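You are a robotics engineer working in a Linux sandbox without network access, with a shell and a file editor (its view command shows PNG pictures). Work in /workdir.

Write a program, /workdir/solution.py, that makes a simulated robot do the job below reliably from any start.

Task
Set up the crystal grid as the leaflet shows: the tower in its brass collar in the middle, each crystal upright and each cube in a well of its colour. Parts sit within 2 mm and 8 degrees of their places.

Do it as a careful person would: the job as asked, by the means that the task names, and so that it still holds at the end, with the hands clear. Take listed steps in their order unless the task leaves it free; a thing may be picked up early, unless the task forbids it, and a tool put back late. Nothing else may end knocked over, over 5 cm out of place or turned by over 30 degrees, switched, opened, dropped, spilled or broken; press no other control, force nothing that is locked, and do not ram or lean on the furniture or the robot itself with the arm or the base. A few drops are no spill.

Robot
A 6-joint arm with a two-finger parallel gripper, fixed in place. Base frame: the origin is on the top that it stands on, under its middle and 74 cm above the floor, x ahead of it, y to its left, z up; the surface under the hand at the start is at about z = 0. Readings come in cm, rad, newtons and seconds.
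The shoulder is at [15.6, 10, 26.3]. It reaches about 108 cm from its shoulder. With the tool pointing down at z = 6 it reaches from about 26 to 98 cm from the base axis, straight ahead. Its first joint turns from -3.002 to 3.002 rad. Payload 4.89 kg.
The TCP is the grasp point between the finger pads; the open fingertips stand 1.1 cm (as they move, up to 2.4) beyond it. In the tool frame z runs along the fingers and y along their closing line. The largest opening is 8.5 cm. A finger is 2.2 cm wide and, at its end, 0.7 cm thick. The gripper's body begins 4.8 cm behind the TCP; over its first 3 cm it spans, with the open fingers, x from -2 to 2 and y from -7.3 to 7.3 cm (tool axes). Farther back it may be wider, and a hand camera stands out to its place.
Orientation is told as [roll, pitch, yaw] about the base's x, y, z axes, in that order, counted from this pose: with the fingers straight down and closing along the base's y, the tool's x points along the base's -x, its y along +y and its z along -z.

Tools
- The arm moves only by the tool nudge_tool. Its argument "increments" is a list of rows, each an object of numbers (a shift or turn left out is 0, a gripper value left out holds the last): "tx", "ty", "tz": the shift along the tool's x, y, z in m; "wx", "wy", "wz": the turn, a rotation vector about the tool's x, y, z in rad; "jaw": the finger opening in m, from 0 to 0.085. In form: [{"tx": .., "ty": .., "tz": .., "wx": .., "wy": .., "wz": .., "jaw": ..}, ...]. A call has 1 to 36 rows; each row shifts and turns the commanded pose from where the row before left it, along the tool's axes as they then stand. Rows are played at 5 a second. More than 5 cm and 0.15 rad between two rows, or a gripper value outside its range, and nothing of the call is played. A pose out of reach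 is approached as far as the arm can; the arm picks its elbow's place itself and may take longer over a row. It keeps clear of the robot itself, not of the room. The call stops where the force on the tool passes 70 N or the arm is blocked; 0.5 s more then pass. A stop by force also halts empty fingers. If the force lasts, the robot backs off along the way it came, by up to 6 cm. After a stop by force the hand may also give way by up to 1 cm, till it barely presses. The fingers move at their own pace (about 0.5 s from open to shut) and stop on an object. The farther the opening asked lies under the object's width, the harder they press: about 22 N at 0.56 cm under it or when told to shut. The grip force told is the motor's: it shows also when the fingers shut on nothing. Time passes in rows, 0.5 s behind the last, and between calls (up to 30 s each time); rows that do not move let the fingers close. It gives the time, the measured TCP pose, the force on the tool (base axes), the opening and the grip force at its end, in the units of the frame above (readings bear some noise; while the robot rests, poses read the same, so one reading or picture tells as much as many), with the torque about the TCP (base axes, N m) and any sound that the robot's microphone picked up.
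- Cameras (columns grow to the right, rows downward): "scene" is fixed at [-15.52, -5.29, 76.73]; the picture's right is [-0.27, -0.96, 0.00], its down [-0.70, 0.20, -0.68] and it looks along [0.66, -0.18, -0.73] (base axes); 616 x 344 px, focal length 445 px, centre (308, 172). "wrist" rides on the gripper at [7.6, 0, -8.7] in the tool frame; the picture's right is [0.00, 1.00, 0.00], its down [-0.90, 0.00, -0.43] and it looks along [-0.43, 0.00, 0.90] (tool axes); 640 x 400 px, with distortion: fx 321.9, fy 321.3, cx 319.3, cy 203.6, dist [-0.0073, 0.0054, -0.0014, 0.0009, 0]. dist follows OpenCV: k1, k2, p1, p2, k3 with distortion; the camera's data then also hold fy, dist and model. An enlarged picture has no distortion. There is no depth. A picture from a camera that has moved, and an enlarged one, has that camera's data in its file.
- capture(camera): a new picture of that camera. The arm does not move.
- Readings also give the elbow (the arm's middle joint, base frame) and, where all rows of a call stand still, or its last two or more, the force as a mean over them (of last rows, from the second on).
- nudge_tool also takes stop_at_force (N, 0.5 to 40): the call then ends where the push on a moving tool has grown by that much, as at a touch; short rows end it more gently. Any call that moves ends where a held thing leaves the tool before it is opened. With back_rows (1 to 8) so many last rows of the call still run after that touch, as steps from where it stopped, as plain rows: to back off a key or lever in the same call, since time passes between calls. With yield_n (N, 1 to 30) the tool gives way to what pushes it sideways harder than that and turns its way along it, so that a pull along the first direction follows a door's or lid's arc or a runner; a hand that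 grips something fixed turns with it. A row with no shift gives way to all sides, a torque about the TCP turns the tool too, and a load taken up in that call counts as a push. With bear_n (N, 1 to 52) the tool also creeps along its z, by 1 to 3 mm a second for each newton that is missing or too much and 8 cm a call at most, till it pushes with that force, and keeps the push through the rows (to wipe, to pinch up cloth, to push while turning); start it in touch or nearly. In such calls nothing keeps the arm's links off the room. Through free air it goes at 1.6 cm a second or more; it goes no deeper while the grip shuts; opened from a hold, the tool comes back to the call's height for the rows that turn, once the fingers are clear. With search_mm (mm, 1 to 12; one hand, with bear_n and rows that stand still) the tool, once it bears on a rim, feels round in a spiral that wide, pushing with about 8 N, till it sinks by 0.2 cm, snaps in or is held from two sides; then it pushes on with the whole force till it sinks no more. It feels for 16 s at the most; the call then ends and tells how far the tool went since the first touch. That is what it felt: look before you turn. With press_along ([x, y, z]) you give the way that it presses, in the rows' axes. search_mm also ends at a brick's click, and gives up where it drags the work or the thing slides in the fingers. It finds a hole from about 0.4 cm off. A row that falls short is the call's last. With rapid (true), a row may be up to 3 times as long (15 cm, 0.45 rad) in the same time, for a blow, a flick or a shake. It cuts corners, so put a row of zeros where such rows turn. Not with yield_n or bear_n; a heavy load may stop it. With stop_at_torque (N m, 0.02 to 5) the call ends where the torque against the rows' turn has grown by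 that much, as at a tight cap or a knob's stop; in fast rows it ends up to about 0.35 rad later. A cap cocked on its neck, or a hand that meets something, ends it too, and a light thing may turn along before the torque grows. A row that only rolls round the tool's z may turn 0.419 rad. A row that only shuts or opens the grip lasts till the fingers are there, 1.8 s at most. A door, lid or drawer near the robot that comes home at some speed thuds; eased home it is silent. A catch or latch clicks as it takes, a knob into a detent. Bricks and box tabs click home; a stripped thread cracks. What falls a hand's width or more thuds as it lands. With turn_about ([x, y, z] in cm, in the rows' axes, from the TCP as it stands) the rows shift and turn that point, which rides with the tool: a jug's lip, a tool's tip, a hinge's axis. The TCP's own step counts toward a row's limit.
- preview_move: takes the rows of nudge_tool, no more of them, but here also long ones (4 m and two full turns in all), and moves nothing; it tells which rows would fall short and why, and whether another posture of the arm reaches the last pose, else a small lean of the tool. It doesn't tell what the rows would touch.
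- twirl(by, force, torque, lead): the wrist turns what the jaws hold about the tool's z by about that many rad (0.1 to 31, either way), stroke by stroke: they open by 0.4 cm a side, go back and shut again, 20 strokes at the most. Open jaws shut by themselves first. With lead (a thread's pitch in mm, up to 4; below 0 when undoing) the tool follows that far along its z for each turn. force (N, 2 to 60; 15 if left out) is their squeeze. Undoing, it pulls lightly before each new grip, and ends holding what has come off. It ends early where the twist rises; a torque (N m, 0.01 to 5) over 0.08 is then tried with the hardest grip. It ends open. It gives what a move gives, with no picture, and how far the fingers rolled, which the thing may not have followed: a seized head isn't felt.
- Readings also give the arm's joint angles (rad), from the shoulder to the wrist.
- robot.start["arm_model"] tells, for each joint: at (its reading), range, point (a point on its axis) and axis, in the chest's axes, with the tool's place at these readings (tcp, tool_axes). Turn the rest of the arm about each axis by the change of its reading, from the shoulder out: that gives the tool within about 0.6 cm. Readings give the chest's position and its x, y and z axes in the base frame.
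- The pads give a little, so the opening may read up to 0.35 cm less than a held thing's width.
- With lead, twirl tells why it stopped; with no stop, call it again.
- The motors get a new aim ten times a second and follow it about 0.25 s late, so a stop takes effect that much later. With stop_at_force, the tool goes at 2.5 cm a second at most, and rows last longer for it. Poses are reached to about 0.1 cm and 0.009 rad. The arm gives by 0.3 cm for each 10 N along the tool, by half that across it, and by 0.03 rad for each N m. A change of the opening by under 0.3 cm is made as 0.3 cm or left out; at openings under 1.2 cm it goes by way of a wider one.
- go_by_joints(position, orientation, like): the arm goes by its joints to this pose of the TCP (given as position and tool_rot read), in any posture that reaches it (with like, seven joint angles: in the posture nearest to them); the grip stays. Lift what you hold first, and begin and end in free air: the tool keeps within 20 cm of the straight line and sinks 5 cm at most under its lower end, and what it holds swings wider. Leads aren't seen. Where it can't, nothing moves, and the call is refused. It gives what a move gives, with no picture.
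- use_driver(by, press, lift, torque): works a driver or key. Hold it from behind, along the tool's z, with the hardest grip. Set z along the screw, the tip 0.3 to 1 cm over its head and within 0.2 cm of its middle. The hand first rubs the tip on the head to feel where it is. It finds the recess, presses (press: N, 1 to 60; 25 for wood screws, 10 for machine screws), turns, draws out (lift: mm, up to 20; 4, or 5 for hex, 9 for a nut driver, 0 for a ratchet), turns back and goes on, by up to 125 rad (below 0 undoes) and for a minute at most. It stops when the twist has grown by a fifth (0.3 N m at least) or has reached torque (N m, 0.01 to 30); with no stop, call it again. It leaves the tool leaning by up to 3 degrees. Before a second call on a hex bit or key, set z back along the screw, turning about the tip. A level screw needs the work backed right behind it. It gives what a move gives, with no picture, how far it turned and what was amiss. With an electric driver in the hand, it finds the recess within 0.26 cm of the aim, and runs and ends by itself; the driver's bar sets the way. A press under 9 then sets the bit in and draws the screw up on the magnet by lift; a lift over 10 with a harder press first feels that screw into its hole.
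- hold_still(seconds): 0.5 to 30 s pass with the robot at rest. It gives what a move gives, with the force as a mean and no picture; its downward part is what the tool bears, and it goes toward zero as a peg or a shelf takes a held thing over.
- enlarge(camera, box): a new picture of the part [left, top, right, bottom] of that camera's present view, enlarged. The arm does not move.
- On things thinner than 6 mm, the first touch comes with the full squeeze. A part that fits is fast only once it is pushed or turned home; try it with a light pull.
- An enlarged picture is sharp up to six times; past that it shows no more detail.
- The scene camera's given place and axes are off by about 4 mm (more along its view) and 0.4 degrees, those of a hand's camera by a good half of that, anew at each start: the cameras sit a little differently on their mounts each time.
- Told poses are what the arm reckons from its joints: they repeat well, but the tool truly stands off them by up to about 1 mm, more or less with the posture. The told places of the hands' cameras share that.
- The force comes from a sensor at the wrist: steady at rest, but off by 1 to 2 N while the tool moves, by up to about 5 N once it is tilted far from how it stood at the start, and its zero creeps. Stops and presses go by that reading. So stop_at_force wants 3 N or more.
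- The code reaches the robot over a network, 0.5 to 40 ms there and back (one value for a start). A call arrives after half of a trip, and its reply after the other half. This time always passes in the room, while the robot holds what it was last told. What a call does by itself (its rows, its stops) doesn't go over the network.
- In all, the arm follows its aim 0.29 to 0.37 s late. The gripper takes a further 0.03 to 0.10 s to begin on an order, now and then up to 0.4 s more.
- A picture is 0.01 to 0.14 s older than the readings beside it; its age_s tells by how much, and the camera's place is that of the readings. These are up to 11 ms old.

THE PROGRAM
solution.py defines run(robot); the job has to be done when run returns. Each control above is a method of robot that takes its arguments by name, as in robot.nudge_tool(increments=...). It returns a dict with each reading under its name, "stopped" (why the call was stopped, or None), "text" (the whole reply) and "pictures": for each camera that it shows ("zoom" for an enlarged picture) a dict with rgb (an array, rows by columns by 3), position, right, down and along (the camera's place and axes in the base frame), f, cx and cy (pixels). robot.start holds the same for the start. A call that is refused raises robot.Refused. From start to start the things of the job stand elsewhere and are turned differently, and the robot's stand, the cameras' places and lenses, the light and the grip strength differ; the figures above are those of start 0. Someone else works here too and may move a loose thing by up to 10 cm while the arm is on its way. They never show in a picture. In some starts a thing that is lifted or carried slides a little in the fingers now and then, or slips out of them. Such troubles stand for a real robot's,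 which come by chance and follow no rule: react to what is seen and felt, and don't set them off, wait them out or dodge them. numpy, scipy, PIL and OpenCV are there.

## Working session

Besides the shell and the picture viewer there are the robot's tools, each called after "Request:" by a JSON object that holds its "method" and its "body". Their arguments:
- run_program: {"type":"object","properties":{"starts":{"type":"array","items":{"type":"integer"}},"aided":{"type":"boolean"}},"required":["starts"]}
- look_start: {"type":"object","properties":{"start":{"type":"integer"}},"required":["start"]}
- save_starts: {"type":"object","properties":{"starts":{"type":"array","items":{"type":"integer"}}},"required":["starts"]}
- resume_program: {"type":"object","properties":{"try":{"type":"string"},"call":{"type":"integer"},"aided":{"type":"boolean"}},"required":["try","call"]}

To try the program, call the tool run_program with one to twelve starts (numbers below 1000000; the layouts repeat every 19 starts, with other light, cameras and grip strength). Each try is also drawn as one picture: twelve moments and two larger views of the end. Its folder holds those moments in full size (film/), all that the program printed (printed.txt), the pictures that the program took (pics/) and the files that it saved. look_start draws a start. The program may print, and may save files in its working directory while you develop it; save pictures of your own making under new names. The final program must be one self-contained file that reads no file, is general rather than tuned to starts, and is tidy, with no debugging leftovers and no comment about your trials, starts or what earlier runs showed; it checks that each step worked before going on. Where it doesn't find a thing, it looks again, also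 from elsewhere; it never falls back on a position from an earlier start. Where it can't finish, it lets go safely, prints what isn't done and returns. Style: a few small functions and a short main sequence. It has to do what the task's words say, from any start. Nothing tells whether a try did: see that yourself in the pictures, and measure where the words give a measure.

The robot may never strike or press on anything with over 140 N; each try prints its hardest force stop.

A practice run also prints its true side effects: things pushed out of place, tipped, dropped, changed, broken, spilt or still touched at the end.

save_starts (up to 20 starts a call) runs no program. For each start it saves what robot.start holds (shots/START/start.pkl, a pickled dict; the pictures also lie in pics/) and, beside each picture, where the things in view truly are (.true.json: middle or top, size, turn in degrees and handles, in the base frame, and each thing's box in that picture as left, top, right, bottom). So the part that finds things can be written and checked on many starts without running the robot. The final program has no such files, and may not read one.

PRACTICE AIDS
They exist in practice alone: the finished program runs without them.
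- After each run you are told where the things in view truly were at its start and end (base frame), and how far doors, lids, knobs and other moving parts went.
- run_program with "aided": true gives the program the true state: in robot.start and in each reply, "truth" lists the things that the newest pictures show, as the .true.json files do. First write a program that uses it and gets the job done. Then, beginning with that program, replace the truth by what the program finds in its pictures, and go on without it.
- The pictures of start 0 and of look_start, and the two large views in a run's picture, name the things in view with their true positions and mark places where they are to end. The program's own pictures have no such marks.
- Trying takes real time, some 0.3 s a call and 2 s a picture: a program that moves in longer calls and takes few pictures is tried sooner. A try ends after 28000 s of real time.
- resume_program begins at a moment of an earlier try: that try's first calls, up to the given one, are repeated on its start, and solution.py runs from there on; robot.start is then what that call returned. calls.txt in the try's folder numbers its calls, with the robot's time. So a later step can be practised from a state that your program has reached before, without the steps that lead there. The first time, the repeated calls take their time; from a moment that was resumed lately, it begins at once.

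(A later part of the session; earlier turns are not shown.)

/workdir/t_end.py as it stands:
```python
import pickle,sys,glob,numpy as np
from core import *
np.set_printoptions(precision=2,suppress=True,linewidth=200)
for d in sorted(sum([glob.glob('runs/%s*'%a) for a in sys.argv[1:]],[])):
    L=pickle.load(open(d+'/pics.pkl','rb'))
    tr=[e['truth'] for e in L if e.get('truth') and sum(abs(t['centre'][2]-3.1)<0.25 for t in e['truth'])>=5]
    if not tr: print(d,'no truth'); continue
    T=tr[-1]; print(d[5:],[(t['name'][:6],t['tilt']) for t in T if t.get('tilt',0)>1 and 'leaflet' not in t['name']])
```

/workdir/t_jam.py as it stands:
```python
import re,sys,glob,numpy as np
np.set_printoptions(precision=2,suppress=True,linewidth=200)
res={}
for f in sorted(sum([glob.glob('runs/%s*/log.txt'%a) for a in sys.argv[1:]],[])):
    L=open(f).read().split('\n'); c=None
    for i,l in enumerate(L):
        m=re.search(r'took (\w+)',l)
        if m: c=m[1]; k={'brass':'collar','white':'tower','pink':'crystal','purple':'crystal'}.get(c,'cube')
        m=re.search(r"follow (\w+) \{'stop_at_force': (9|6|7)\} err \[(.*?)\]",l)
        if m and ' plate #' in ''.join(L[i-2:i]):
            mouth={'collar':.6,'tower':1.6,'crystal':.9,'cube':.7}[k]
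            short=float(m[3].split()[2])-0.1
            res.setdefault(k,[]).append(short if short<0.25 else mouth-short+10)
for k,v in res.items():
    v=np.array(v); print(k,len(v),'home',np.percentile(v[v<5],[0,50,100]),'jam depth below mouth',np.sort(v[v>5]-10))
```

Request:
{"method": "run_program", "body": {"starts": [19,20,21,23,24,27,30,35,36,37,29,33], "aided": true}}

```text
start 19: the program ran to its end; ended at 314 s after 357 calls; force stops 0; side effects: none; picture: runs/020_start19/film.png
truly, at the start (base frame, cm): brass collar middle [24.9, -38.3, 1.7], turned -12.0 degrees; white quartz tower middle [73.5, -30.7, 5.1], turned -58.0 degrees; purple crystal point middle [30.0, -29.3, 3.4], turned 45.0 degrees; pink crystal point middle [17.4, -29.0, 3.4], turned 131.0 degrees; purple crystal point middle [81.9, -29.8, 3.4], turned 14.0 degrees; pink crystal point middle [64.4, -36.1, 3.4], turned 137.0 degrees; purple crystal point middle [72.8, -37.0, 3.4], turned 82.0 degrees; red stone cube middle [22.1, -29.2, 2.0], turned 160.0 degrees; orange stone cube middle [74.1, -20.1, 1.7], turned -135.0 degrees; yellow stone cube middle [81.1, -24.3, 2.0], turned 51.0 degrees; green stone cube middle [83.5, -35.4, 2.0], turned -40.0 degrees; teal stone cube middle [31.7, -21.2, 2.0], turned 73.0 degrees; blue stone cube middle [25.0, -24.2, 2.0], turned -145.0 degrees; crystal grid leaflet middle [48.5, -58.0, 13.3], turned -180.0 degrees; crystal grid plate middle [48.5, -34.0, 1.8], turned -180.0 degrees; crystal grid board middle [48.5, -34.0, 0.5], turned -180.0 degrees
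truly, at the end (base frame, cm): brass collar middle [48.5, -34.0, 2.9], turned 1.0 degrees; white quartz tower middle [48.6, -34.1, 6.3], turned -59.0 degrees; purple crystal point middle [42.5, -34.0, 4.3], turned 59.0 degrees; pink crystal point middle [54.5, -34.0, 4.3], turned 179.0 degrees; purple crystal point middle [51.5, -39.2, 4.3], turned -59.0 degrees; pink crystal point middle [45.5, -39.2, 4.3], turned 121.0 degrees; purple crystal point middle [51.5, -28.8, 4.3], turned 59.0 degrees; pink crystal point middle [45.5, -28.8, 4.3], turned -180.0 degrees; red stone cube middle [40.0, -38.9, 3.1], turned -150.0 degrees; orange stone cube middle [48.5, -43.9, 3.1], turned -180.0 degrees; yellow stone cube middle [57.1, -39.0, 3.1], turned 60.0 degrees; green stone cube middle [57.1, -29.0, 3.1], turned -60.0 degrees; teal stone cube middle [48.5, -24.1, 3.1], turned 90.0 degrees; blue stone cube middle [40.0, -29.1, 3.1], turned -120.0 degrees; crystal grid plate middle [48.5, -34.0, 1.8], turned -180.0 degrees; crystal grid board middle [48.5, -34.0, 0.5], turned -180.0 degrees
All parts sit in their wells.
sim 311 real 571 cpu 27 pics 146 troubles 0 spots 0

start 20: the program ran to its end; ended at 365 s after 394 calls; force stops 0; side effects: none; picture: runs/020_start20/film.png
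truly, at the start (base frame, cm): brass collar middle [19.5, -37.0, 1.7], turned -180.0 degrees; white quartz tower middle [77.5, -37.0, 5.1], turned -180.0 degrees; purple crystal point middle [33.1, -36.8, 3.4], turned 123.0 degrees; pink crystal point middle [23.0, -30.5, 3.4], turned -163.0 degrees; purple crystal point middle [85.7, -32.9, 2.5], turned -170.0 degrees; pink crystal point middle [64.6, -38.2, 3.4], turned 69.0 degrees; purple crystal point middle [64.6, -24.7, 3.4], turned 38.0 degrees; pink crystal point middle [8.9, -37.5, 1.0], turned -82.0 degrees; red stone cube middle [15.7, -26.3, 2.0], turned 84.0 degrees; orange stone cube middle [85.8, -23.9, 1.1], turned -83.0 degrees; yellow stone cube middle [72.0, -37.9, 2.0], turned -179.0 degrees; green stone cube middle [79.0, -24.2, 2.0], turned -167.0 degrees; teal stone cube middle [29.9, -21.5, 2.0], turned 21.0 degrees; blue stone cube middle [24.7, -37.7, 2.0], turned 67.0 degrees
truly, at the end (base frame, cm): brass collar middle [48.5, -34.0, 2.9], turned -120.0 degrees; white quartz tower middle [48.5, -34.1, 6.3], turned -179.0 degrees; purple crystal point middle [51.5, -39.2, 4.3], turned 120.0 degrees; pink crystal point middle [45.5, -39.2, 4.3], turned -121.0 degrees; purple crystal point middle [42.5, -34.0, 4.3], turned 121.0 degrees; pink crystal point middle [45.5, -28.8, 4.3], turned 60.0 degrees; purple crystal point middle [51.5, -28.8, 4.3], turned 0.0 degrees; pink crystal point middle [54.5, -34.0, 4.3], turned -59.0 degrees; red stone cube middle [39.9, -39.0, 3.1], turned 30.0 degrees; orange stone cube middle [48.6, -43.9, 3.1], turned -90.0 degrees; yellow stone cube middle [57.1, -39.0, 3.1], turned 151.0 degrees; green stone cube middle [57.1, -29.1, 3.1], turned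 -150.0 degrees; teal stone cube middle [48.5, -24.1, 3.1], turned 0.0 degrees; blue stone cube middle [39.9, -29.1, 3.1], turned 60.0 degrees; crystal grid plate middle [48.5, -34.0, 1.8], turned -180.0 degrees; crystal grid board middle [48.5, -34.0, 0.5], turned -180.0 degrees
All parts sit in their wells.
sim 361 real 615 cpu 31 pics 158 troubles 0 spots 2

start 21: the program ran to its end; ended at 408 s after 438 calls; force stops 0; side effects: none; picture: runs/020_start21/film.png
truly, at the start (base frame, cm): brass collar middle [19.5, -37.0, 1.7], turned 180.0 degrees; white quartz tower middle [89.9, -34.0, 1.6], turned 94.0 degrees; purple crystal point middle [31.1, -37.8, 3.4], turned -86.0 degrees; pink crystal point middle [26.0, -36.2, 3.4], turned 106.0 degrees; purple crystal point middle [74.3, -34.0, 3.4], turned -177.0 degrees; pink crystal point middle [65.5, -32.3, 3.4], turned 124.0 degrees; purple crystal point middle [82.8, -21.1, 3.4], turned 38.0 degrees; pink crystal point middle [25.4, -25.1, 3.4], turned -156.0 degrees; red stone cube middle [10.7, -29.8, 1.1], turned 100.0 degrees; orange stone cube middle [75.8, -26.0, 2.0], turned -113.0 degrees; yellow stone cube middle [74.9, -21.7, 2.0], turned 140.0 degrees; green stone cube middle [83.4, -25.4, 2.0], turned -172.0 degrees; teal stone cube middle [32.0, -24.6, 2.0], turned -156.0 degrees; blue stone cube middle [19.2, -25.8, 2.0], turned 61.0 degrees; crystal grid plate middle [48.5, -34.0, 1.8], turned 180.0 degrees; crystal grid board middle [48.5, -34.0, 0.5], turned 180.0 degrees
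truly, at the end (base frame, cm): brass collar middle [48.5, -34.1, 2.9], turned -119.0 degrees; white quartz tower middle [48.5, -34.1, 6.3], turned 121.0 degrees; purple crystal point middle [51.5, -28.8, 4.3], turned -60.0 degrees; pink crystal point middle [45.5, -39.2, 4.3], turned 120.0 degrees; purple crystal point middle [51.5, -39.2, 4.3], turned -179.0 degrees; pink crystal point middle [54.5, -34.0, 4.3], turned 120.0 degrees; purple crystal point middle [42.5, -34.0, 4.3], turned 0.0 degrees; pink crystal point middle [45.5, -28.8, 4.3], turned -123.0 degrees; red stone cube middle [39.9, -39.0, 3.1], turned 29.0 degrees; orange stone cube middle [48.5, -43.9, 3.1], turned -178.0 degrees; yellow stone cube middle [57.1, -39.0, 3.1], turned 150.0 degrees; green stone cube middle [57.1, -29.1, 3.1], turned -151.0 degrees; teal stone cube middle [48.5, -24.1, 3.1], turned 180.0 degrees; blue stone cube middle [39.9, -29.1, 3.1], turned 60.0 degrees; crystal grid plate middle [48.5, -34.0, 1.8], turned -180.0 degrees; crystal grid board middle [48.5, -34.0, 0.5], turned -180.0 degrees
All parts sit in their wells.
sim 408 real 737 cpu 35 pics 173 troubles 0 spots 4

start 23: the program ran to its end; ended at 621 s after 647 calls; force stops 0; side effects: none; picture: runs/020_start23/film.png
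truly, at the start (base frame, cm): brass collar middle [34.7, -18.9, 1.4], turned -137.0 degrees; white quartz tower middle [86.1, 32.5, 5.1], turned 24.0 degrees; purple crystal point middle [48.0, -8.3, 3.4], turned 153.0 degrees; pink crystal point middle [40.5, -13.1, 3.4], turned -33.0 degrees; purple crystal point middle [74.5, 42.9, 3.4], turned 21.0 degrees; pink crystal point middle [72.1, 23.3, 3.4], turned 125.0 degrees; purple crystal point middle [63.4, 33.5, 3.4], turned -136.0 degrees; pink crystal point middle [42.6, -9.2, 3.4], turned -100.0 degrees; red stone cube middle [34.8, -8.8, 2.0], turned -2.0 degrees; orange stone cube middle [77.3, 26.4, 2.0], turned -121.0 degrees; yellow stone cube middle [75.0, 32.5, 2.0], turned -122.0 degrees; green stone cube middle [62.6, 29.3, 2.0], turned -51.0 degrees; teal stone cube middle [40.0, 5.2, 2.0], turned -111.0 degrees; blue stone cube middle [34.8, 0.6, 2.0], turned -100.0 degrees; crystal grid leaflet middle [75.2, -7.3, 13.3], turned -135.0 degrees
truly, at the end (base frame, cm): brass collar middle [58.4, 10.2, 2.9], turned -75.0 degrees; white quartz tower middle [58.4, 10.3, 6.3], turned -15.0 degrees; purple crystal point middle [54.1, 6.0, 4.3], turned 165.0 degrees; pink crystal point middle [52.6, 11.8, 4.3], turned -14.0 degrees; purple crystal point middle [64.1, 8.7, 4.3], turned -15.0 degrees; pink crystal point middle [59.9, 4.5, 4.3], turned 105.0 degrees; purple crystal point middle [56.8, 16.0, 4.3], turned -133.0 degrees; pink crystal point middle [62.6, 14.4, 4.3], turned -74.0 degrees; red stone cube middle [55.8, 0.7, 3.1], turned -15.0 degrees; orange stone cube middle [65.4, 3.2, 3.1], turned -134.0 degrees; yellow stone cube middle [67.9, 12.8, 3.1], turned -165.0 degrees;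 green stone cube middle [60.9, 19.8, 3.1], turned -15.0 degrees; teal stone cube middle [51.3, 17.2, 3.1], turned -135.0 degrees; blue stone cube middle [48.8, 7.7, 3.1], turned 15.0 degrees; crystal grid plate middle [58.3, 10.3, 1.8], turned -135.0 degrees; crystal grid board middle [58.3, 10.3, 0.5], turned -135.0 degrees
All parts sit in their wells.
sim 618 real 1055 cpu 62 pics 254 troubles 7 spots 6

start 24: the program ran to its end; ended at 391 s after 433 calls; force stops 0; side effects: none; picture: runs/020_start24/film.png
truly, at the start (base frame, cm): brass collar middle [19.5, -37.0, 1.7], turned -180.0 degrees; white quartz tower middle [73.1, -37.3, 5.1], turned 154.0 degrees; purple crystal point middle [31.4, -35.3, 3.4], turned -15.0 degrees; pink crystal point middle [18.2, -26.5, 3.4], turned 89.0 degrees; purple crystal point middle [81.5, -17.9, 1.0], turned 0.0 degrees; pink crystal point middle [65.0, -34.8, 3.4], turned 179.0 degrees; purple crystal point middle [72.5, -29.0, 3.4], turned 123.0 degrees; pink crystal point middle [9.5, -30.5, 1.0], turned 113.0 degrees; orange stone cube middle [64.6, -21.7, 2.0], turned -164.0 degrees; yellow stone cube middle [78.3, -37.6, 2.0], turned -111.0 degrees; green stone cube middle [82.8, -35.4, 2.0], turned 39.0 degrees; teal stone cube middle [30.7, -20.1, 1.7], turned 137.0 degrees; blue stone cube middle [20.4, -21.5, 2.0], turned 71.0 degrees; crystal grid plate middle [48.5, -34.0, 1.8], turned -180.0 degrees; crystal grid board middle [48.5, -34.0, 0.5], turned -180.0 degrees
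truly, at the end (base frame, cm): brass collar middle [48.5, -34.1, 2.9], turned -120.0 degrees; white quartz tower middle [48.5, -34.1, 6.3], turned 119.0 degrees; purple crystal point middle [42.5, -34.0, 4.3], turned -1.0 degrees; pink crystal point middle [45.5, -28.8, 4.3], turned 180.0 degrees; purple crystal point middle [51.5, -39.2, 4.3], turned 1.0 degrees; pink crystal point middle [54.5, -34.0, 4.3], turned 178.0 degrees; purple crystal point middle [51.5, -28.8, 4.3], turned 118.0 degrees; pink crystal point middle [45.5, -39.2, 4.3], turned 61.0 degrees; red stone cube middle [39.9, -38.9, 3.1], turned -150.0 degrees; orange stone cube middle [48.5, -43.9, 3.1], turned 180.0 degrees; yellow stone cube middle [57.1, -38.9, 3.1], turned -120.0 degrees; green stone cube middle [57.1, -29.1, 3.1], turned 30.0 degrees; teal stone cube middle [48.5, -24.1, 3.1], turned -89.0 degrees; blue stone cube middle [40.0, -29.0, 3.1], turned 60.0 degrees; crystal grid plate middle [48.5, -34.0, 1.8], turned -180.0 degrees; crystal grid board middle [48.5, -34.0, 0.5], turned -180.0 degrees
All parts sit in their wells.
sim 387 real 665 cpu 34 pics 169 troubles 0 spots 4

start 27: the program ran to its end; ended at 330 s after 374 calls; force stops 0; side effects: none; picture: runs/020_start27/film.png
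truly, at the start (base frame, cm): brass collar middle [18.5, -43.1, 1.7], turned 134.0 degrees; white quartz tower middle [72.5, -42.0, 5.1], turned 180.0 degrees; purple crystal point middle [25.4, -31.4, 3.4], turned 95.0 degrees; pink crystal point middle [18.0, -35.5, 3.4], turned -163.0 degrees; purple crystal point middle [70.3, -33.1, 3.4], turned 160.0 degrees; pink crystal point middle [63.2, -41.8, 3.4], turned -9.0 degrees; purple crystal point middle [72.4, -23.0, 1.0], turned -172.0 degrees; pink crystal point middle [9.0, -39.4, 3.4], turned -178.0 degrees; red stone cube middle [9.6, -34.0, 2.0], turned 25.0 degrees; orange stone cube middle [60.4, -26.8, 2.0], turned 85.0 degrees; yellow stone cube middle [78.8, -37.9, 2.0], turned 25.0 degrees; green stone cube middle [77.3, -30.3, 2.0], turned 23.0 degrees; teal stone cube middle [22.7, -26.6, 2.0], turned -116.0 degrees; blue stone cube middle [14.6, -26.1, 2.0], turned -169.0 degrees; crystal grid plate middle [43.5, -39.0, 1.8], turned 180.0 degrees; crystal grid board middle [43.5, -39.0, 0.5], turned 180.0 degrees
truly, at the end (base frame, cm): brass collar middle [43.5, -39.1, 2.9], turned 180.0 degrees; white quartz tower middle [43.6, -39.1, 6.3], turned 179.0 degrees; purple crystal point middle [46.5, -33.8, 4.3], turned 117.0 degrees; pink crystal point middle [40.5, -44.2, 4.3], turned -121.0 degrees; purple crystal point middle [37.5, -39.0, 4.3], turned 121.0 degrees; pink crystal point middle [49.5, -39.0, 4.3], turned 1.0 degrees; purple crystal point middle [46.5, -44.2, 4.3], turned 120.0 degrees; pink crystal point middle [40.5, -33.8, 4.3], turned -121.0 degrees; red stone cube middle [34.9, -43.9, 3.1], turned 120.0 degrees; orange stone cube middle [43.5, -48.9, 3.1], turned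 90.0 degrees; yellow stone cube middle [52.1, -43.9, 3.1], turned -30.0 degrees; green stone cube middle [52.1, -34.0, 3.1], turned 30.0 degrees; teal stone cube middle [43.5, -29.1, 3.1], turned -91.0 degrees; blue stone cube middle [34.9, -34.1, 3.1], turned -120.0 degrees; crystal grid plate middle [43.5, -39.0, 1.8], turned -180.0 degrees; crystal grid board middle [43.5, -39.0, 0.5], turned -180.0 degrees
All parts sit in their wells.
sim 327 real 573 cpu 28 pics 151 troubles 0 spots 1

start 30: the program ran to its end; ended at 436 s after 472 calls; force stops 0; side effects: none; picture: runs/020_start30/film.png
truly, at the start (base frame, cm): brass collar middle [14.5, -42.0, 1.7], turned 180.0 degrees; white quartz tower middle [73.0, -35.4, 5.1], turned -165.0 degrees; purple crystal point middle [26.5, -38.1, 3.4], turned -14.0 degrees; pink crystal point middle [19.6, -35.9, 3.4], turned -23.0 degrees; purple crystal point middle [75.7, -29.7, 3.4], turned -132.0 degrees; pink crystal point middle [63.5, -36.5, 3.4], turned 102.0 degrees; purple crystal point middle [65.1, -23.1, 1.0], turned -88.0 degrees; pink crystal point middle [13.3, -32.5, 3.4], turned 40.0 degrees; red stone cube middle [16.9, -24.0, 1.1], turned 52.0 degrees; orange stone cube middle [60.0, -29.6, 2.0], turned 171.0 degrees; yellow stone cube middle [78.2, -39.7, 2.0], turned -95.0 degrees; green stone cube middle [80.7, -35.1, 1.6], turned 56.0 degrees; teal stone cube middle [24.2, -26.1, 2.0], turned -95.0 degrees; blue stone cube middle [8.3, -35.4, 2.0], turned 139.0 degrees
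truly, at the end (base frame, cm): brass collar middle [43.5, -39.1, 2.9], turned -120.0 degrees; white quartz tower middle [43.5, -39.1, 6.3], turned -179.0 degrees; purple crystal point middle [37.5, -39.0, 4.3], turned 1.0 degrees; pink crystal point middle [49.5, -39.0, 4.3], turned 0.0 degrees; purple crystal point middle [46.5, -44.2, 4.3], turned -180.0 degrees; pink crystal point middle [40.5, -44.2, 4.3], turned 62.0 degrees; purple crystal point middle [46.5, -33.8, 4.3], turned 61.0 degrees; pink crystal point middle [40.5, -33.8, 4.3], turned 59.0 degrees; red stone cube middle [35.0, -44.0, 3.1], turned -150.0 degrees; orange stone cube middle [43.5, -48.9, 3.1], turned 180.0 degrees; yellow stone cube middle [52.1, -44.0, 3.1], turned -120.0 degrees; green stone cube middle [52.1, -34.1, 3.1], turned -60.0 degrees; teal stone cube middle [43.5, -29.1, 3.1], turned -90.0 degrees; blue stone cube middle [34.9, -34.1, 3.1], turned 150.0 degrees; crystal grid plate middle [43.5, -39.0, 1.8], turned -180.0 degrees; crystal grid board middle [43.5, -39.0, 0.5], turned -180.0 degrees
All parts sit in their wells.
sim 433 real 737 cpu 41 pics 185 troubles 1 spots 5

start 35: the program ran to its end; ended at 386 s after 416 calls; force stops 0; side effects: none; picture: runs/020_start35/film.png
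truly, at the start (base frame, cm): brass collar middle [61.9, -2.5, 1.7], turned -45.0 degrees; white quartz tower middle [22.6, 35.4, 5.1], turned 9.0 degrees; purple crystal point middle [53.9, 1.0, 3.4], turned 45.0 degrees; pink crystal point middle [51.7, -4.9, 3.4], turned 79.0 degrees; purple crystal point middle [6.2, 38.2, 1.0], turned 38.0 degrees; pink crystal point middle [22.2, 24.6, 3.4], turned -60.0 degrees; purple crystal point middle [16.5, 33.4, 3.4], turned -31.0 degrees; pink crystal point middle [55.6, -8.3, 3.4], turned -131.0 degrees; red stone cube middle [58.1, 2.3, 2.0], turned 16.0 degrees; orange stone cube middle [19.4, 39.7, 2.0], turned -89.0 degrees; yellow stone cube middle [13.9, 27.5, 2.0], turned -110.0 degrees; green stone cube middle [11.0, 40.5, 1.1], turned -144.0 degrees; teal stone cube middle [45.4, -7.9, 2.0], turned 55.0 degrees; blue stone cube middle [63.8, -12.2, 1.1], turned -45.0 degrees; crystal grid leaflet middle [56.2, 32.9, 13.3], turned -45.0 degrees; crystal grid plate middle [39.2, 15.9, 1.8], turned -45.0 degrees
truly, at the end (base frame, cm): brass collar middle [39.3, 16.0, 2.9], turned -45.0 degrees; white quartz tower middle [39.3, 15.9, 6.3], turned -45.0 degrees; purple crystal point middle [40.8, 21.7, 4.3], turned 77.0 degrees; pink crystal point middle [35.0, 20.2, 4.3], turned 136.0 degrees; purple crystal point middle [33.5, 14.4, 4.3], turned -163.0 degrees; pink crystal point middle [45.1, 17.5, 4.3], turned -44.0 degrees; purple crystal point middle [43.5, 11.7, 4.3], turned -103.0 degrees; pink crystal point middle [37.7, 10.1, 4.3], turned -104.0 degrees; red stone cube middle [48.8, 13.4, 3.1], turned -15.0 degrees; orange stone cube middle [46.2, 23.0, 3.1], turned -135.0 degrees; yellow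 stone cube middle [36.7, 25.5, 3.1], turned -75.0 degrees; green stone cube middle [29.7, 18.5, 3.1], turned 165.0 degrees; teal stone cube middle [32.3, 8.9, 3.1], turned 135.0 degrees; blue stone cube middle [41.8, 6.4, 3.1], turned -75.0 degrees; crystal grid plate middle [39.2, 15.9, 1.8], turned -45.0 degrees; crystal grid board middle [39.2, 15.9, 0.5], turned -45.0 degrees
All parts sit in their wells.
sim 382 real 686 cpu 38 pics 167 troubles 1 spots 2

start 36: the program ran to its end; ended at 435 s after 457 calls; force stops 0; side effects: none; picture: runs/020_start36/film.png
truly, at the start (base frame, cm): brass collar middle [19.5, -37.0, 1.7], turned -180.0 degrees; white quartz tower middle [82.1, -36.7, 5.1], turned -17.0 degrees; purple crystal point middle [28.2, -37.6, 3.4], turned -127.0 degrees; pink crystal point middle [25.6, -30.2, 3.4], turned 111.0 degrees; purple crystal point middle [83.7, -21.7, 3.4], turned 104.0 degrees; pink crystal point middle [69.6, -35.7, 3.4], turned -76.0 degrees; purple crystal point middle [78.8, -27.7, 3.4], turned 138.0 degrees; pink crystal point middle [14.0, -30.5, 3.4], turned -18.0 degrees; red stone cube middle [9.9, -35.7, 1.1], turned 61.0 degrees; orange stone cube middle [67.8, -23.4, 2.0], turned 143.0 degrees; yellow stone cube middle [72.0, -24.2, 2.0], turned -178.0 degrees; green stone cube middle [87.1, -29.5, 1.1], turned 161.0 degrees; teal stone cube middle [30.1, -21.1, 2.0], turned -44.0 degrees; blue stone cube middle [21.0, -30.4, 2.0], turned -107.0 degrees; crystal grid plate middle [48.5, -34.0, 1.8], turned -180.0 degrees; crystal grid board middle [48.5, -34.0, 0.5], turned -180.0 degrees
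truly, at the end (base frame, cm): brass collar middle [48.5, -34.1, 2.9], turned -120.0 degrees; white quartz tower middle [48.5, -34.1, 6.3], turned -60.0 degrees; purple crystal point middle [42.5, -34.0, 4.3], turned -119.0 degrees; pink crystal point middle [45.5, -39.2, 4.3], turned 120.0 degrees; purple crystal point middle [51.5, -39.2, 4.3], turned 61.0 degrees; pink crystal point middle [54.5, -34.0, 4.3], turned -60.0 degrees; purple crystal point middle [51.5, -28.8, 4.3], turned 120.0 degrees; pink crystal point middle [45.5, -28.8, 4.3], turned 0.0 degrees; red stone cube middle [40.0, -38.9, 3.1], turned 120.0 degrees; orange stone cube middle [48.5, -43.9, 3.1], turned 89.0 degrees; yellow stone cube middle [57.1, -38.9, 3.1], turned 150.0 degrees; green stone cube middle [57.0, -29.0, 3.1], turned 30.0 degrees; teal stone cube middle [48.5, -24.1, 3.1], turned 1.0 degrees; blue stone cube middle [40.0, -29.1, 3.1], turned -120.0 degrees; crystal grid plate middle [48.5, -34.0, 1.8], turned -180.0 degrees; crystal grid board middle [48.5, -34.0, 0.5], turned -180.0 degrees
All parts sit in their wells.
sim 432 real 725 cpu 38 pics 178 troubles 1 spots 4

start 37: the program ran to its end; ended at 412 s after 444 calls; force stops 0; side effects: none; picture: runs/020_start37/film.png
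truly, at the start (base frame, cm): brass collar middle [54.8, 4.6, 1.7], turned -45.0 degrees; white quartz tower middle [16.0, 42.0, 5.1], turned -23.0 degrees; purple crystal point middle [49.5, 13.6, 3.4], turned -165.0 degrees; pink crystal point middle [46.3, 0.6, 3.4], turned 160.0 degrees; purple crystal point middle [9.8, 38.0, 3.4], turned -105.0 degrees; pink crystal point middle [19.0, 32.0, 3.4], turned 31.0 degrees; purple crystal point middle [6.8, 50.2, 2.5], turned 150.0 degrees; pink crystal point middle [53.4, -6.4, 3.4], turned 19.0 degrees; red stone cube middle [42.7, -2.4, 2.0], turned 52.0 degrees; orange stone cube middle [-0.6, 42.6, 1.6], turned -92.0 degrees; yellow stone cube middle [9.0, 43.9, 2.0], turned 131.0 degrees; green stone cube middle [3.4, 34.4, 2.0], turned -153.0 degrees; teal stone cube middle [61.8, -2.2, 1.1], turned -45.0 degrees; blue stone cube middle [38.9, 0.0, 2.0], turned -159.0 degrees; crystal grid leaflet middle [49.1, 39.9, 13.3], turned -45.0 degrees; crystal grid plate middle [32.2, 23.0, 1.8], turned -45.0 degrees
truly, at the end (base frame, cm): brass collar middle [32.2, 23.0, 2.9], turned 14.0 degrees; white quartz tower middle [32.2, 23.0, 6.3], turned -47.0 degrees; purple crystal point middle [26.4, 21.5, 4.3], turned -164.0 degrees; pink crystal point middle [30.6, 17.2, 4.3], turned -165.0 degrees; purple crystal point middle [33.7, 28.8, 4.3], turned -166.0 degrees; pink crystal point middle [37.9, 24.5, 4.3], turned 14.0 degrees; purple crystal point middle [36.5, 18.7, 4.3], turned 76.0 degrees; pink crystal point middle [28.0, 27.2, 4.3], turned 77.0 degrees; red stone cube middle [41.8, 20.5, 3.1], turned 75.0 degrees; orange stone cube middle [39.1, 30.0, 3.1], turned 135.0 degrees; yellow stone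 cube middle [29.6, 32.5, 3.1], turned 104.0 degrees; green stone cube middle [22.7, 25.6, 3.1], turned 165.0 degrees; teal stone cube middle [25.2, 16.0, 3.1], turned 134.0 degrees; blue stone cube middle [34.7, 13.4, 3.1], turned -164.0 degrees; crystal grid plate middle [32.2, 23.0, 1.8], turned -45.0 degrees; crystal grid board middle [32.2, 23.0, 0.5], turned -45.0 degrees
All parts sit in their wells.
sim 412 real 769 cpu 41 pics 170 troubles 1 spots 2

start 29: the program ran to its end; ended at 421 s after 444 calls; force stops 0; side effects: none; picture: runs/020_start29/film.png
truly, at the start (base frame, cm): brass collar middle [36.3, -21.7, 1.7], turned -106.0 degrees; white quartz tower middle [58.6, 19.4, 5.1], turned -53.0 degrees; purple crystal point middle [42.2, -17.0, 3.4], turned -133.0 degrees; pink crystal point middle [21.6, -30.6, 1.0], turned -30.0 degrees; purple crystal point middle [68.7, 17.0, 3.4], turned 148.0 degrees; pink crystal point middle [60.5, 13.1, 3.4], turned 140.0 degrees; purple crystal point middle [77.0, 18.9, 3.4], turned -78.0 degrees; pink crystal point middle [26.6, -20.9, 3.4], turned -80.0 degrees; red stone cube middle [22.8, -18.5, 2.0], turned -155.0 degrees; orange stone cube middle [56.3, 14.4, 2.0], turned -144.0 degrees; yellow stone cube middle [62.6, 23.1, 2.0], turned -137.0 degrees; green stone cube middle [68.7, 24.9, 2.0], turned 83.0 degrees; teal stone cube middle [33.0, -8.9, 2.0], turned -111.0 degrees; blue stone cube middle [27.7, -13.6, 2.0], turned -100.0 degrees
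truly, at the end (base frame, cm): brass collar middle [51.3, -3.9, 2.9], turned -75.0 degrees; white quartz tower middle [51.4, -4.0, 6.3], turned -75.0 degrees; purple crystal point middle [57.1, -5.5, 4.3], turned -133.0 degrees; pink crystal point middle [45.5, -2.4, 4.3], turned -15.0 degrees; purple crystal point middle [49.8, 1.9, 4.3], turned 104.0 degrees; pink crystal point middle [52.8, -9.7, 4.3], turned 105.0 degrees; purple crystal point middle [47.0, -8.2, 4.3], turned -76.0 degrees; pink crystal point middle [55.5, 0.3, 4.3], turned -15.0 degrees; red stone cube middle [48.7, -13.5, 3.1], turned 164.0 degrees; orange stone cube middle [58.3, -10.9, 3.1], turned -135.0 degrees; yellow stone cube middle [60.9, -1.4, 3.1], turned -165.0 degrees; green stone cube middle [53.8, 5.7, 3.1], turned 74.0 degrees; teal stone cube middle [44.3, 3.1, 3.1], turned -135.0 degrees; blue stone cube middle [41.7, -6.5, 3.1], turned -75.0 degrees; crystal grid plate middle [51.3, -3.9, 1.8], turned -135.0 degrees; crystal grid board middle [51.3, -3.9, 0.5], turned -135.0 degrees
All parts sit in their wells.
sim 418 real 710 cpu 35 pics 173 troubles 2 spots 2

start 33: the program ran to its end; ended at 379 s after 394 calls; force stops 0; side effects: none; picture: runs/020_start33/film.png
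truly, at the start (base frame, cm): brass collar middle [9.3, -41.9, 1.7], turned 97.0 degrees; white quartz tower middle [66.8, -35.0, 5.1], turned 84.0 degrees; purple crystal point middle [27.2, -42.5, 3.4], turned -11.0 degrees; pink crystal point middle [21.6, -27.1, 3.4], turned -81.0 degrees; purple crystal point middle [83.0, -31.5, 1.0], turned 179.0 degrees; pink crystal point middle [61.0, -44.8, 3.4], turned 116.0 degrees; purple crystal point middle [65.9, -42.5, 3.4], turned -87.0 degrees; pink crystal point middle [8.3, -33.5, 3.4], turned 32.0 degrees; red stone cube middle [25.9, -28.6, 2.0], turned -134.0 degrees; orange stone cube middle [60.0, -29.6, 2.0], turned 171.0 degrees; yellow stone cube middle [73.7, -40.9, 2.0], turned 180.0 degrees; green stone cube middle [76.0, -31.4, 2.0], turned -51.0 degrees; teal stone cube middle [16.9, -30.2, 2.0], turned -79.0 degrees; blue stone cube middle [16.6, -42.7, 2.0], turned 95.0 degrees; crystal grid leaflet middle [43.5, -63.0, 13.3], turned 180.0 degrees; crystal grid plate middle [43.5, -39.0, 1.8], turned -180.0 degrees
truly, at the end (base frame, cm): brass collar middle [43.5, -39.0, 2.9], turned 120.0 degrees; white quartz tower middle [43.5, -39.0, 6.3], turned 60.0 degrees; purple crystal point middle [37.5, -39.0, 4.3], turned 1.0 degrees; pink crystal point middle [40.5, -44.2, 4.3], turned -60.0 degrees; purple crystal point middle [46.5, -44.2, 4.3], turned 0.0 degrees; pink crystal point middle [49.5, -39.0, 4.3], turned 120.0 degrees; purple crystal point middle [46.5, -33.9, 4.3], turned -119.0 degrees; pink crystal point middle [40.5, -33.8, 4.3], turned 120.0 degrees; red stone cube middle [35.0, -44.0, 3.1], turned -150.0 degrees; orange stone cube middle [43.5, -48.9, 3.1], turned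 180.0 degrees; yellow stone cube middle [52.1, -44.0, 3.1], turned 150.0 degrees; green stone cube middle [52.1, -34.1, 3.1], turned -59.0 degrees; teal stone cube middle [43.5, -29.2, 3.1], turned 0.0 degrees; blue stone cube middle [34.9, -34.1, 3.1], turned 151.0 degrees; crystal grid plate middle [43.5, -39.0, 1.8], turned 180.0 degrees; crystal grid board middle [43.5, -39.0, 0.5], turned 180.0 degrees
All parts sit in their wells.
sim 375 real 643 cpu 31 pics 158 troubles 0 spots 2
```

```bash
cd /workdir && python t_jam.py 020; python t_end.py 020; grep -h -B4 TROUBLE runs/020_start{30,35,36,37,29}/log.txt | cut -c1-220; echo; grep -n "PLAN\|TROUBLE\|STOP\|insert\|truth\|follow False" runs/020_start23/log.txt | cut -c1-230
```

```text
collar 12 home [-0.01  0.01  0.06] jam depth below mouth []
tower 13 home [-0.09 -0.05  0.07] jam depth below mouth [0.28]
crystal 72 home [-0.13  0.    0.09] jam depth below mouth [0.16 0.17 0.21 0.22 0.22 0.23 0.23 0.24 0.24 0.26 0.26 0.29 0.31 0.32 0.37]
cube 75 home [-0.1  -0.03  0.17] jam depth below mouth [-0.66 -0.57 -0.57  0.1   0.13  0.18  0.19  0.2   0.22  0.25  0.25  0.28  0.29  0.3   0.34  0.35  0.35  0.42  0.43]
020_start19 []
020_start20 []
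020_start21 []
020_start23 [('teal s', 180), ('blue s', 180)]
020_start24 []
020_start27 []
020_start29 []
020_start30 []
020_start33 []
020_start35 []
020_start36 []
020_start37 []
 244.7 PLAN yellow [ 78.18 -39.79   2.  ] y85 t0 well [ 52.1 -44.1   3.1] cost 0.1/0.0 pick [ 78.18 -39.79   4.28] y85 t0 place [ 52.09 -44.07   5.38] y60 t0 open 3.8000000000000003
 247.6    id #101 yellow [ 78.2 -39.8   2. ] -> yellow [ 78.18 -39.81   2.01] y-5 t0 2.2:9/0.93
 247.6   scan #100 missing 
 252.1    follow True {'stop_at_force': 6} err [ 0.07 -0.01 -0.  ] F [-0.2  0.6  0.1] w 3.75
 253.3 TROUBLE the fingers did not shut on the part
--
  70.5 PLAN pink [22.34 24.64  3.35] y60 t0 well [37.8 10.1  4.3] cost 0.1/0.0 pick [22.34 24.64  4.48] y90 t0 place [37.77 10.05  5.4 ] y45 t0 open 3.6
  73.0    id #35 pink [22.3 24.6  3.3] -> pink [22.31 24.58  3.36] y60 t0 4.9:9/0.91
  73.0    id #36 white [-1.6  9.9  1.5] -> None None 8.4:1/0.45 1.6:-1/0.33 4.9:-1/0.34 2.2:-1/0.36
  73.0   scan #34 missing 
  73.0 TROUBLE there is no room for the fingers
--
 398.3    hand #140 True [-0.01 -0.02  0.79] [-0.43 -0.39  0.14] ev 6.4 sh 0.80 w 2.21
 398.3    plate #140 True [-0.01 -0.03  0.03] 0.001 sh 0.90
 399.8    STOP stopped in row 4: the held thing left the tool; the commande [ 57.07 -29.17   7.92] F [ 0.4 -0.1  0.9] w 0.0
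 399.8    follow False {} err [-0.03  0.    0.01] F [-0.3 -0.4  0.9] w 0.0
 399.8 TROUBLE the part is no longer in the fingers
--
  59.3    grip #30 True [-0.01  0.07  0.  ] [ 0.34 -0.04 -0.1 ] ev 11.3 sh 0.89 w 3.2
  59.3   took white w 3.2
  61.0    STOP stopped in row 5: the held thing left the tool; the commande [20.06 37.35 16.78] F [ 0.7 -0.4  0.8] w 0.0
  61.0    follow False {} err [-12.13  14.33   0.8 ] F [0.6 0.3 0.4] w 0.0
  61.0 TROUBLE the part is no longer in the fingers
--
  38.0    grip #23 True [ 0.    0.07 -0.  ] [-0.09 -0.12 -0.03] ev 25.1 sh 0.82 w 4.95
  38.0   took brass w 4.95
  40.6    STOP stopped in row 11: the held thing left the tool; the command [51.24 -3.86 12.6 ] F [-0.4 -0.6  1.4] w 0.0
  40.6    follow False {} err [-0.01  0.01 -0.1 ] F [-0.3 -2.1 -2.9] w 0.0
  40.6 TROUBLE the part is no longer in the fingers
--
  85.6    grip #39 True [ 0.02 -0.06  0.  ] [-0.08 -0.08 -0.15] ev 10.2 sh 0.86 w 3.2
  85.6   took white w 3.2
  88.2    STOP stopped in row 11: the held thing left the tool; the command [51.3  -4.04 16.3 ] F [ 0.  -0.2  0.5] w 0.0
  88.2    follow False {} err [-0.08 -0.07  0.17] F [ 1.5  0.3 -1.2] w 0.0
  88.2 TROUBLE the part is no longer in the fingers

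2:   2.9       truth red stone cube [34.8, -8.8, 2.0] tilt 0
3:   2.9       truth orange stone cube [77.3, 26.4, 2.0] tilt 0
4:   2.9       truth yellow stone cube [75.0, 32.5, 2.0] tilt 0
5:   2.9       truth green stone cube [62.6, 29.3, 2.0] tilt 0
6:   2.9       truth teal stone cube [40.0, 5.2, 2.0] tilt 0
7:   2.9       truth blue stone cube [34.8, 0.6, 2.0] tilt 0
33:  27.1 PLAN brass [ 34.81 -18.88   1.39] y-76 t14 top[-0.2 -0.2  1. ] well [58.4 10.2  2.9] cost 0.9/0.9 pick [ 34.43 -19.26   3.5 ] y94 t14 top[ 0.2  0.2 -1. ] place [58.39 10.24  5.08] y155 t0 open 6.58
43:  45.5    STOP stopped in row 9: the force on the tool changed by as much a [58.47 10.22  4.98] F [0.4 0.2 0.3] w 5.0
44:  45.5    follow False {'stop_at_force': 7} err [0.03 0.03 0.1 ] F [0.1 0.1 1.5] w 5.0
45:  45.5   insert True
47:  49.1 PLAN white [86.1  32.46  5.11] y24 t0 well [58.5 10.2  6.3] cost 0.1/0.0 pick [86.1  32.46  6.22] y174 t0 place [58.47 10.22  7.42] y135 t0 open 4.800000000000001
58:  68.4   insert True
60:  72.0 PLAN pink [72.22 23.32  3.35] y5 t0 well [60.   4.4  4.3] cost 0.0/0.0 pick [72.22 23.32  4.49] y155 t0 place [59.95  4.41  5.41] y135 t0 open 3.6
70:  88.2    STOP stopped in row 9: the force on the tool changed by as much a [60.    4.42  6.1 ] F [-0.2 -0.2  0.5] w 2.0
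71:  88.2    follow False {'stop_at_force': 7} err [ 0.06 -0.01  0.78] F [-0.3 -0.5  0.8] w 2.0
72:  88.2   insert True
74:  91.8 PLAN purple [48.09 -8.28  3.35] y33 t0 well [54.2  6.   4.3] cost 0.3/0.0 pick [48.09 -8.28  4.49] y63 t0 place [54.17  5.96  5.4 ] y75 t0 open 3.6
85: 109.3   insert True
87: 113.0 PLAN purple [63.46 33.48  3.35] y44 t0 well [56.9 16.   4.3] cost 0.2/0.0 pick [63.46 33.48  4.49] y74 t0 place [56.86 16.    5.4 ] y75 t0 open 3.6
98: 129.8   insert True
100: 133.4 PLAN pink [42.65 -9.2   3.36] y20 t0 well [62.6 14.4  4.2] cost 0.1/0.0 pick [42.65 -9.2   4.49] y50 t0 place [62.64 14.44  5.37] y75 t0 open 3.6
112: 152.7   insert True
114: 156.3 PLAN pink [ 40.64 -13.05   3.36] y27 t0 well [52.6 11.7  4.2] cost 0.3/0.0 pick [ 40.64 -13.05   4.49] y-3 t0 place [52.59 11.73  5.37] y15 t0 open 3.6
125: 175.3   insert True
127: 179.0 PLAN purple [74.54 42.87  3.36] y21 t0 well [64.2  8.6  4.3] cost 0.1/0.0 pick [74.54 42.87  4.49] y51 t0 place [64.18  8.64  5.39] y15 t0 open 3.6
138: 197.6   insert True
140: 201.2 PLAN teal [40.09  5.2   2.  ] y69 t0 well [51.4 17.2  3.1] cost 0.5/0.0 pick [40.09  5.2   4.28] y69 t0 place [51.36 17.19  5.37] y45 t0 open 3.8000000000000003
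147: 213.1    STOP stopped in row 5: the held thing left the tool; the commande [42.74  8.01 14.82] F [-0.2  0.2 -0.6] w 0.0
148: 213.1    follow False {} err [-8.55 -9.27  1.8 ] F [ 0.  -0.2 -0.8] w 0.0
149: 213.1 TROUBLE the part is no longer in the fingers
151: 219.2       truth teal stone cube [42.7, 4.2, 2.0] tilt 90
155: 219.2 PLAN green [62.68 29.31  2.  ] y39 t0 well [60.9 19.8  3.1] cost 0.3/0.0 pick [62.68 29.31  4.28] y129 t0 place [60.92 19.76  5.37] y165 t0 open 3.8000000000000003
166: 236.7   insert True
168: 240.3 PLAN orange [77.37 26.35  2.  ] y59 t0 well [65.4  3.2  3.1] cost 0.1/0.0 pick [77.37 26.35  4.28] y149 t0 place [65.43  3.19  5.36] y135 t0 open 3.8000000000000003
179: 257.3   insert True
181: 261.3 PLAN blue [34.87  0.54  2.  ] y80 t0 well [48.9  7.6  3.1] cost 1.3/0.5 pick [35.2   0.48  4.46] y170 t12 top[-0.2  0.  -1. ] place [49.17  7.72  5.57] y-165 t12 top[-0.2 -0.1 -1. ] open 3.8000000000000003
189: 274.8    STOP stopped in row 4: the held thing left the tool; the commande [49.06  7.76  7.31] F [-0.1  0.7 -0.2] w 0.0
190: 274.8    follow False {} err [-0.05 -0.02 -0.06] F [ 0.1 -0.1  0.7] w 0.0
191: 274.8 TROUBLE the part is no longer in the fingers
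198: 285.5 PLAN blue [48.49  7.34  3.54] y105 t0 well [48.8  7.7  3.1] cost 0.1/0.0 pick [48.49  7.34  5.82] y-75 t0 place [48.82  7.66  5.4 ] y-75 t0 open 3.8000000000000003
208: 303.9    STOP stopped in row 4: the force on the tool changed by as much a [48.82  7.97  6.58] F [ 0.  -0.2 -0.3] w 2.2
209: 303.9    follow False {'stop_at_force': 7} err [ 0.06 -0.03  1.37] F [ 0.9 -0.3 -5.8] w 2.2
212: 308.8    STOP stopped in row 4: the force on the tool changed by as much a [48.81  7.94  6.54] F [ 0.7 -0.2  0.4] w 2.2
213: 308.8    follow False {'stop_at_force': 7} err [ 0.03 -0.01  1.37] F [ 0.4 -0.5 -1.8] w 2.2
216: 313.7    STOP stopped in row 4: the force on the tool changed by as much a [48.85  7.93  6.53] F [ 0.2 -0.2  0.2] w 2.2
217: 313.7    follow False {'stop_at_force': 7} err [ 0.06 -0.01  1.46] F [ 1.3 -0.8 -4. ] w 2.2
218: 314.7   insert False
219: 314.7 TROUBLE the part did not go in
221: 321.1    STOP stopped in row 4: the force on the tool changed by as much a [38.64 18.99  3.95] F [0.2 0.3 0.2] w 2.2
222: 321.1    follow False {'stop_at_force': 3.5} err [0.07 0.   1.07] F [0.  0.3 0.7] w 2.2
225: 324.8 PLAN yellow [75.11 32.41  2.  ] y58 t0 well [67.9 12.8  3.1] cost 0.3/0.0 pick [75.11 32.41  4.28] y-32 t0 place [67.94 12.79  5.39] y-75 t0 open 3.8000000000000003
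236: 344.0   insert True
238: 347.7 PLAN red [34.88 -8.78  1.99] y88 t0 well [55.8  0.7  3.1] cost 0.3/0.0 pick [34.88 -8.78  4.27] y-92 t0 place [55.82  0.66  5.41] y-105 t0 open 3.8000000000000003
245: 360.2    STOP stopped in row 4: the held thing left the tool; the commande [37.16 -7.74 14.85] F [ 0.1  0.4 -0.6] w 0.0
246: 360.2    follow False {} err [-18.57  -8.37   1.76] F [-0.2  0.5 -0.5] w 0.0
247: 360.2 TROUBLE the part is no longer in the fingers
249: 365.3       truth red stone cube [35.3, -11.6, 2.0] tilt 90
252: 365.3 PLAN blue [38.53 19.42  1.12] y104 t0 well [48.8  7.7  3.1] cost 0.3/0.0 pick [38.53 19.42  3.39] y-76 t0 place [48.82  7.65  5.41] y-75 t0 open 3.8000000000000003
258: 377.7    STOP stopped in row 5: the held thing left the tool; the commande [40.98 16.53 15.  ] F [ 0.3  0.6 -0.5] w 0.0
259: 377.7    follow False {} err [-7.83  8.89  1.84] F [ 0.1  0.4 -0.3] w 0.0
260: 377.7 TROUBLE the part is no longer in the fingers
262: 383.4       truth blue stone cube [44.2, 19.6, 1.1] tilt 90
266: 383.4 PLAN blue [44.21 19.59  1.1 ] y-178 t90 top[ 0.5  0.9 -0. ] SPOT [41.4 21.5  1.1] cost 5.3/2.4 pick [44.99 21.05  2.68] y-118 t45 top[-0.3 -0.6 -0.7] place [40.04 22.34  2.76] y150 t45 top[ 0.6 -0.4 -0.7] open 3.8000000
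272: 399.8       truth blue stone cube [41.5, 21.6, 5.1] tilt 180
274: 404.0    STOP stopped in row 11: the force on the tool changed by as much  [40.07 22.39  2.73] F [2.9 0.8 1.8] w 2.2
275: 404.0    follow False {'stop_at_force': 3.5} err [-0.04  0.05  0.36] F [ 0.2 -0.1  1.5] w 2.2
278: 407.6 PLAN blue [41.64 21.51  1.09] y-30 t0 well [48.8  7.7  3.1] cost 0.2/0.0 pick [41.64 21.51  3.37] y150 t0 place [48.82  7.65  5.41] y105 t0 open 3.8000000000000003
288: 424.9    STOP stopped in row 8: the force on the tool changed by as much a [48.79  7.65  5.8 ] F [-0.4 -0.1 -0.9] w 2.2
289: 424.9    follow False {'stop_at_force': 7} err [-0.01  0.02  0.55] F [-0.6 -0.2 -0.2] w 2.2
290: 424.9   insert True
292: 428.5 PLAN teal [42.81  4.23  1.99] y70 t90 top[-0.9  0.3  0. ] SPOT [37.2 14.5  1.1] cost 2.3/0.0 pick [42.81  4.23  3.86] y70 t0 place [37.18 14.47  2.98] y40 t0 open 3.8000000000000003
300: 446.5    STOP stopped in row 12: the force on the tool changed by as much  [37.26 14.61  2.96] F [0.  0.2 0.4] w 2.2
301: 446.5    follow False {'stop_at_force': 3.5} err [0.06 0.01 0.23] F [0.  0.3 0.9] w 2.2
304: 450.1 PLAN teal [37.35 14.52  1.1 ] y39 t90 top[-0.6  0.8  0. ] SPOT [37.2 14.5  1.1] cost 4.8/1.9 pick [36.42 15.66  2.8 ] y129 t35 top[ 0.4 -0.4 -0.8] place [37.18 12.77  2.57] y90 t55 top[-0.   0.8 -0.6] open 3.80000000000
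307: 454.9 TROUBLE the part does not lie as it did
308: 456.4 PLAN teal [37.41 14.45  1.1 ] y39 t0 well [51.4 17.2  3.1] cost 0.2/0.0 pick [37.41 14.45  3.37] y129 t0 place [51.42 17.2   5.4 ] y135 t0 open 3.8000000000000003
311: 458.9 TROUBLE the part does not lie as it did
312: 460.4 PLAN teal [37.34 14.56  1.11] y39 t90 top[-0.6  0.8  0. ] SPOT [37.2 14.5  1.1] cost 4.6/1.9 pick [36.42 15.7   2.8 ] y129 t35 top[ 0.4 -0.4 -0.8] place [37.18 12.78  2.57] y90 t55 top[-0.   0.8 -0.6] open 3.80000000000
318: 473.6       truth teal stone cube [37.2, 14.5, 5.4] tilt 180
320: 477.8    STOP stopped in row 11: the force on the tool changed by as much  [37.14 12.69  2.44] F [0.6 3.  0.1] w 2.2
321: 477.8    follow False {'stop_at_force': 3.5} err [ 0.   -0.05  0.17] F [-0.2 -0.7  1.4] w 2.2
324: 481.4 PLAN teal [37.28 14.41  1.11] y-0 t0 well [51.4 17.2  3.1] cost 0.3/0.0 pick [37.28 14.41  3.39] y180 t0 place [51.42 17.2   5.4 ] y-135 t0 open 3.8000000000000003
335: 500.8   insert True
337: 504.4 PLAN red [ 35.32 -11.57   1.99] y-125 t90 top[ 0.1 -1.  -0. ] SPOT [ 40. -11.   2.] cost 2.0/0.0 pick [ 35.32 -11.57   3.87] y-175 t0 place [ 40.02 -10.98   3.88] y-175 t0 open 3.8000000000000003
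344: 520.4    STOP stopped in row 11: the force on the tool changed by as much  [ 40.08 -10.91   3.82] F [ 0.1  0.3 -0.5] w 2.2
345: 520.4    follow False {'stop_at_force': 3.5} err [0.02 0.   0.26] F [0.2 0.1 0.1] w 2.2
348: 524.1 PLAN red [ 40.03 -10.92   2.  ] y-82 t90 top[ 0.1 -1.  -0. ] SPOT [ 40. -11.   2.] cost 5.1/1.9 pick [ 40.15 -12.38   3.7 ] y-85 t35 top[-0.   0.6 -0.8] place [40.02 -9.28  3.46] y-90 t55 top[-0.  -0.8 -0.6] open 3.8000
356: 542.4       truth red stone cube [40.0, -11.0, 6.0] tilt 0
358: 546.2    STOP stopped in row 9: the force on the tool changed by as much a [40.07 -9.31  3.4 ] F [1.9 3.1 0.7] w 2.2
359: 546.2    follow False {'stop_at_force': 3.5} err [ 0.07 -0.01  0.52] F [-0.1  0.1  1. ] w 2.2
362: 549.8 PLAN red [ 40.11 -11.01   1.98] y90 t0 well [55.8  0.7  3.1] cost 0.3/0.0 pick [ 40.11 -11.01   4.26] y-180 t0 place [55.84  0.67  5.39] y165 t0 open 3.8000000000000003
373: 569.1   insert True
403: 582.3 PLAN white [58.39 10.38  6.47] y-75 t0 well [58.4 10.2  6.3] cost 0.0/0.0 pick [58.39 10.38  7.58] y15 t0 place [58.44 10.24  7.4 ] y15 t0 open 4.800000000000001
414: 603.3   insert True
```

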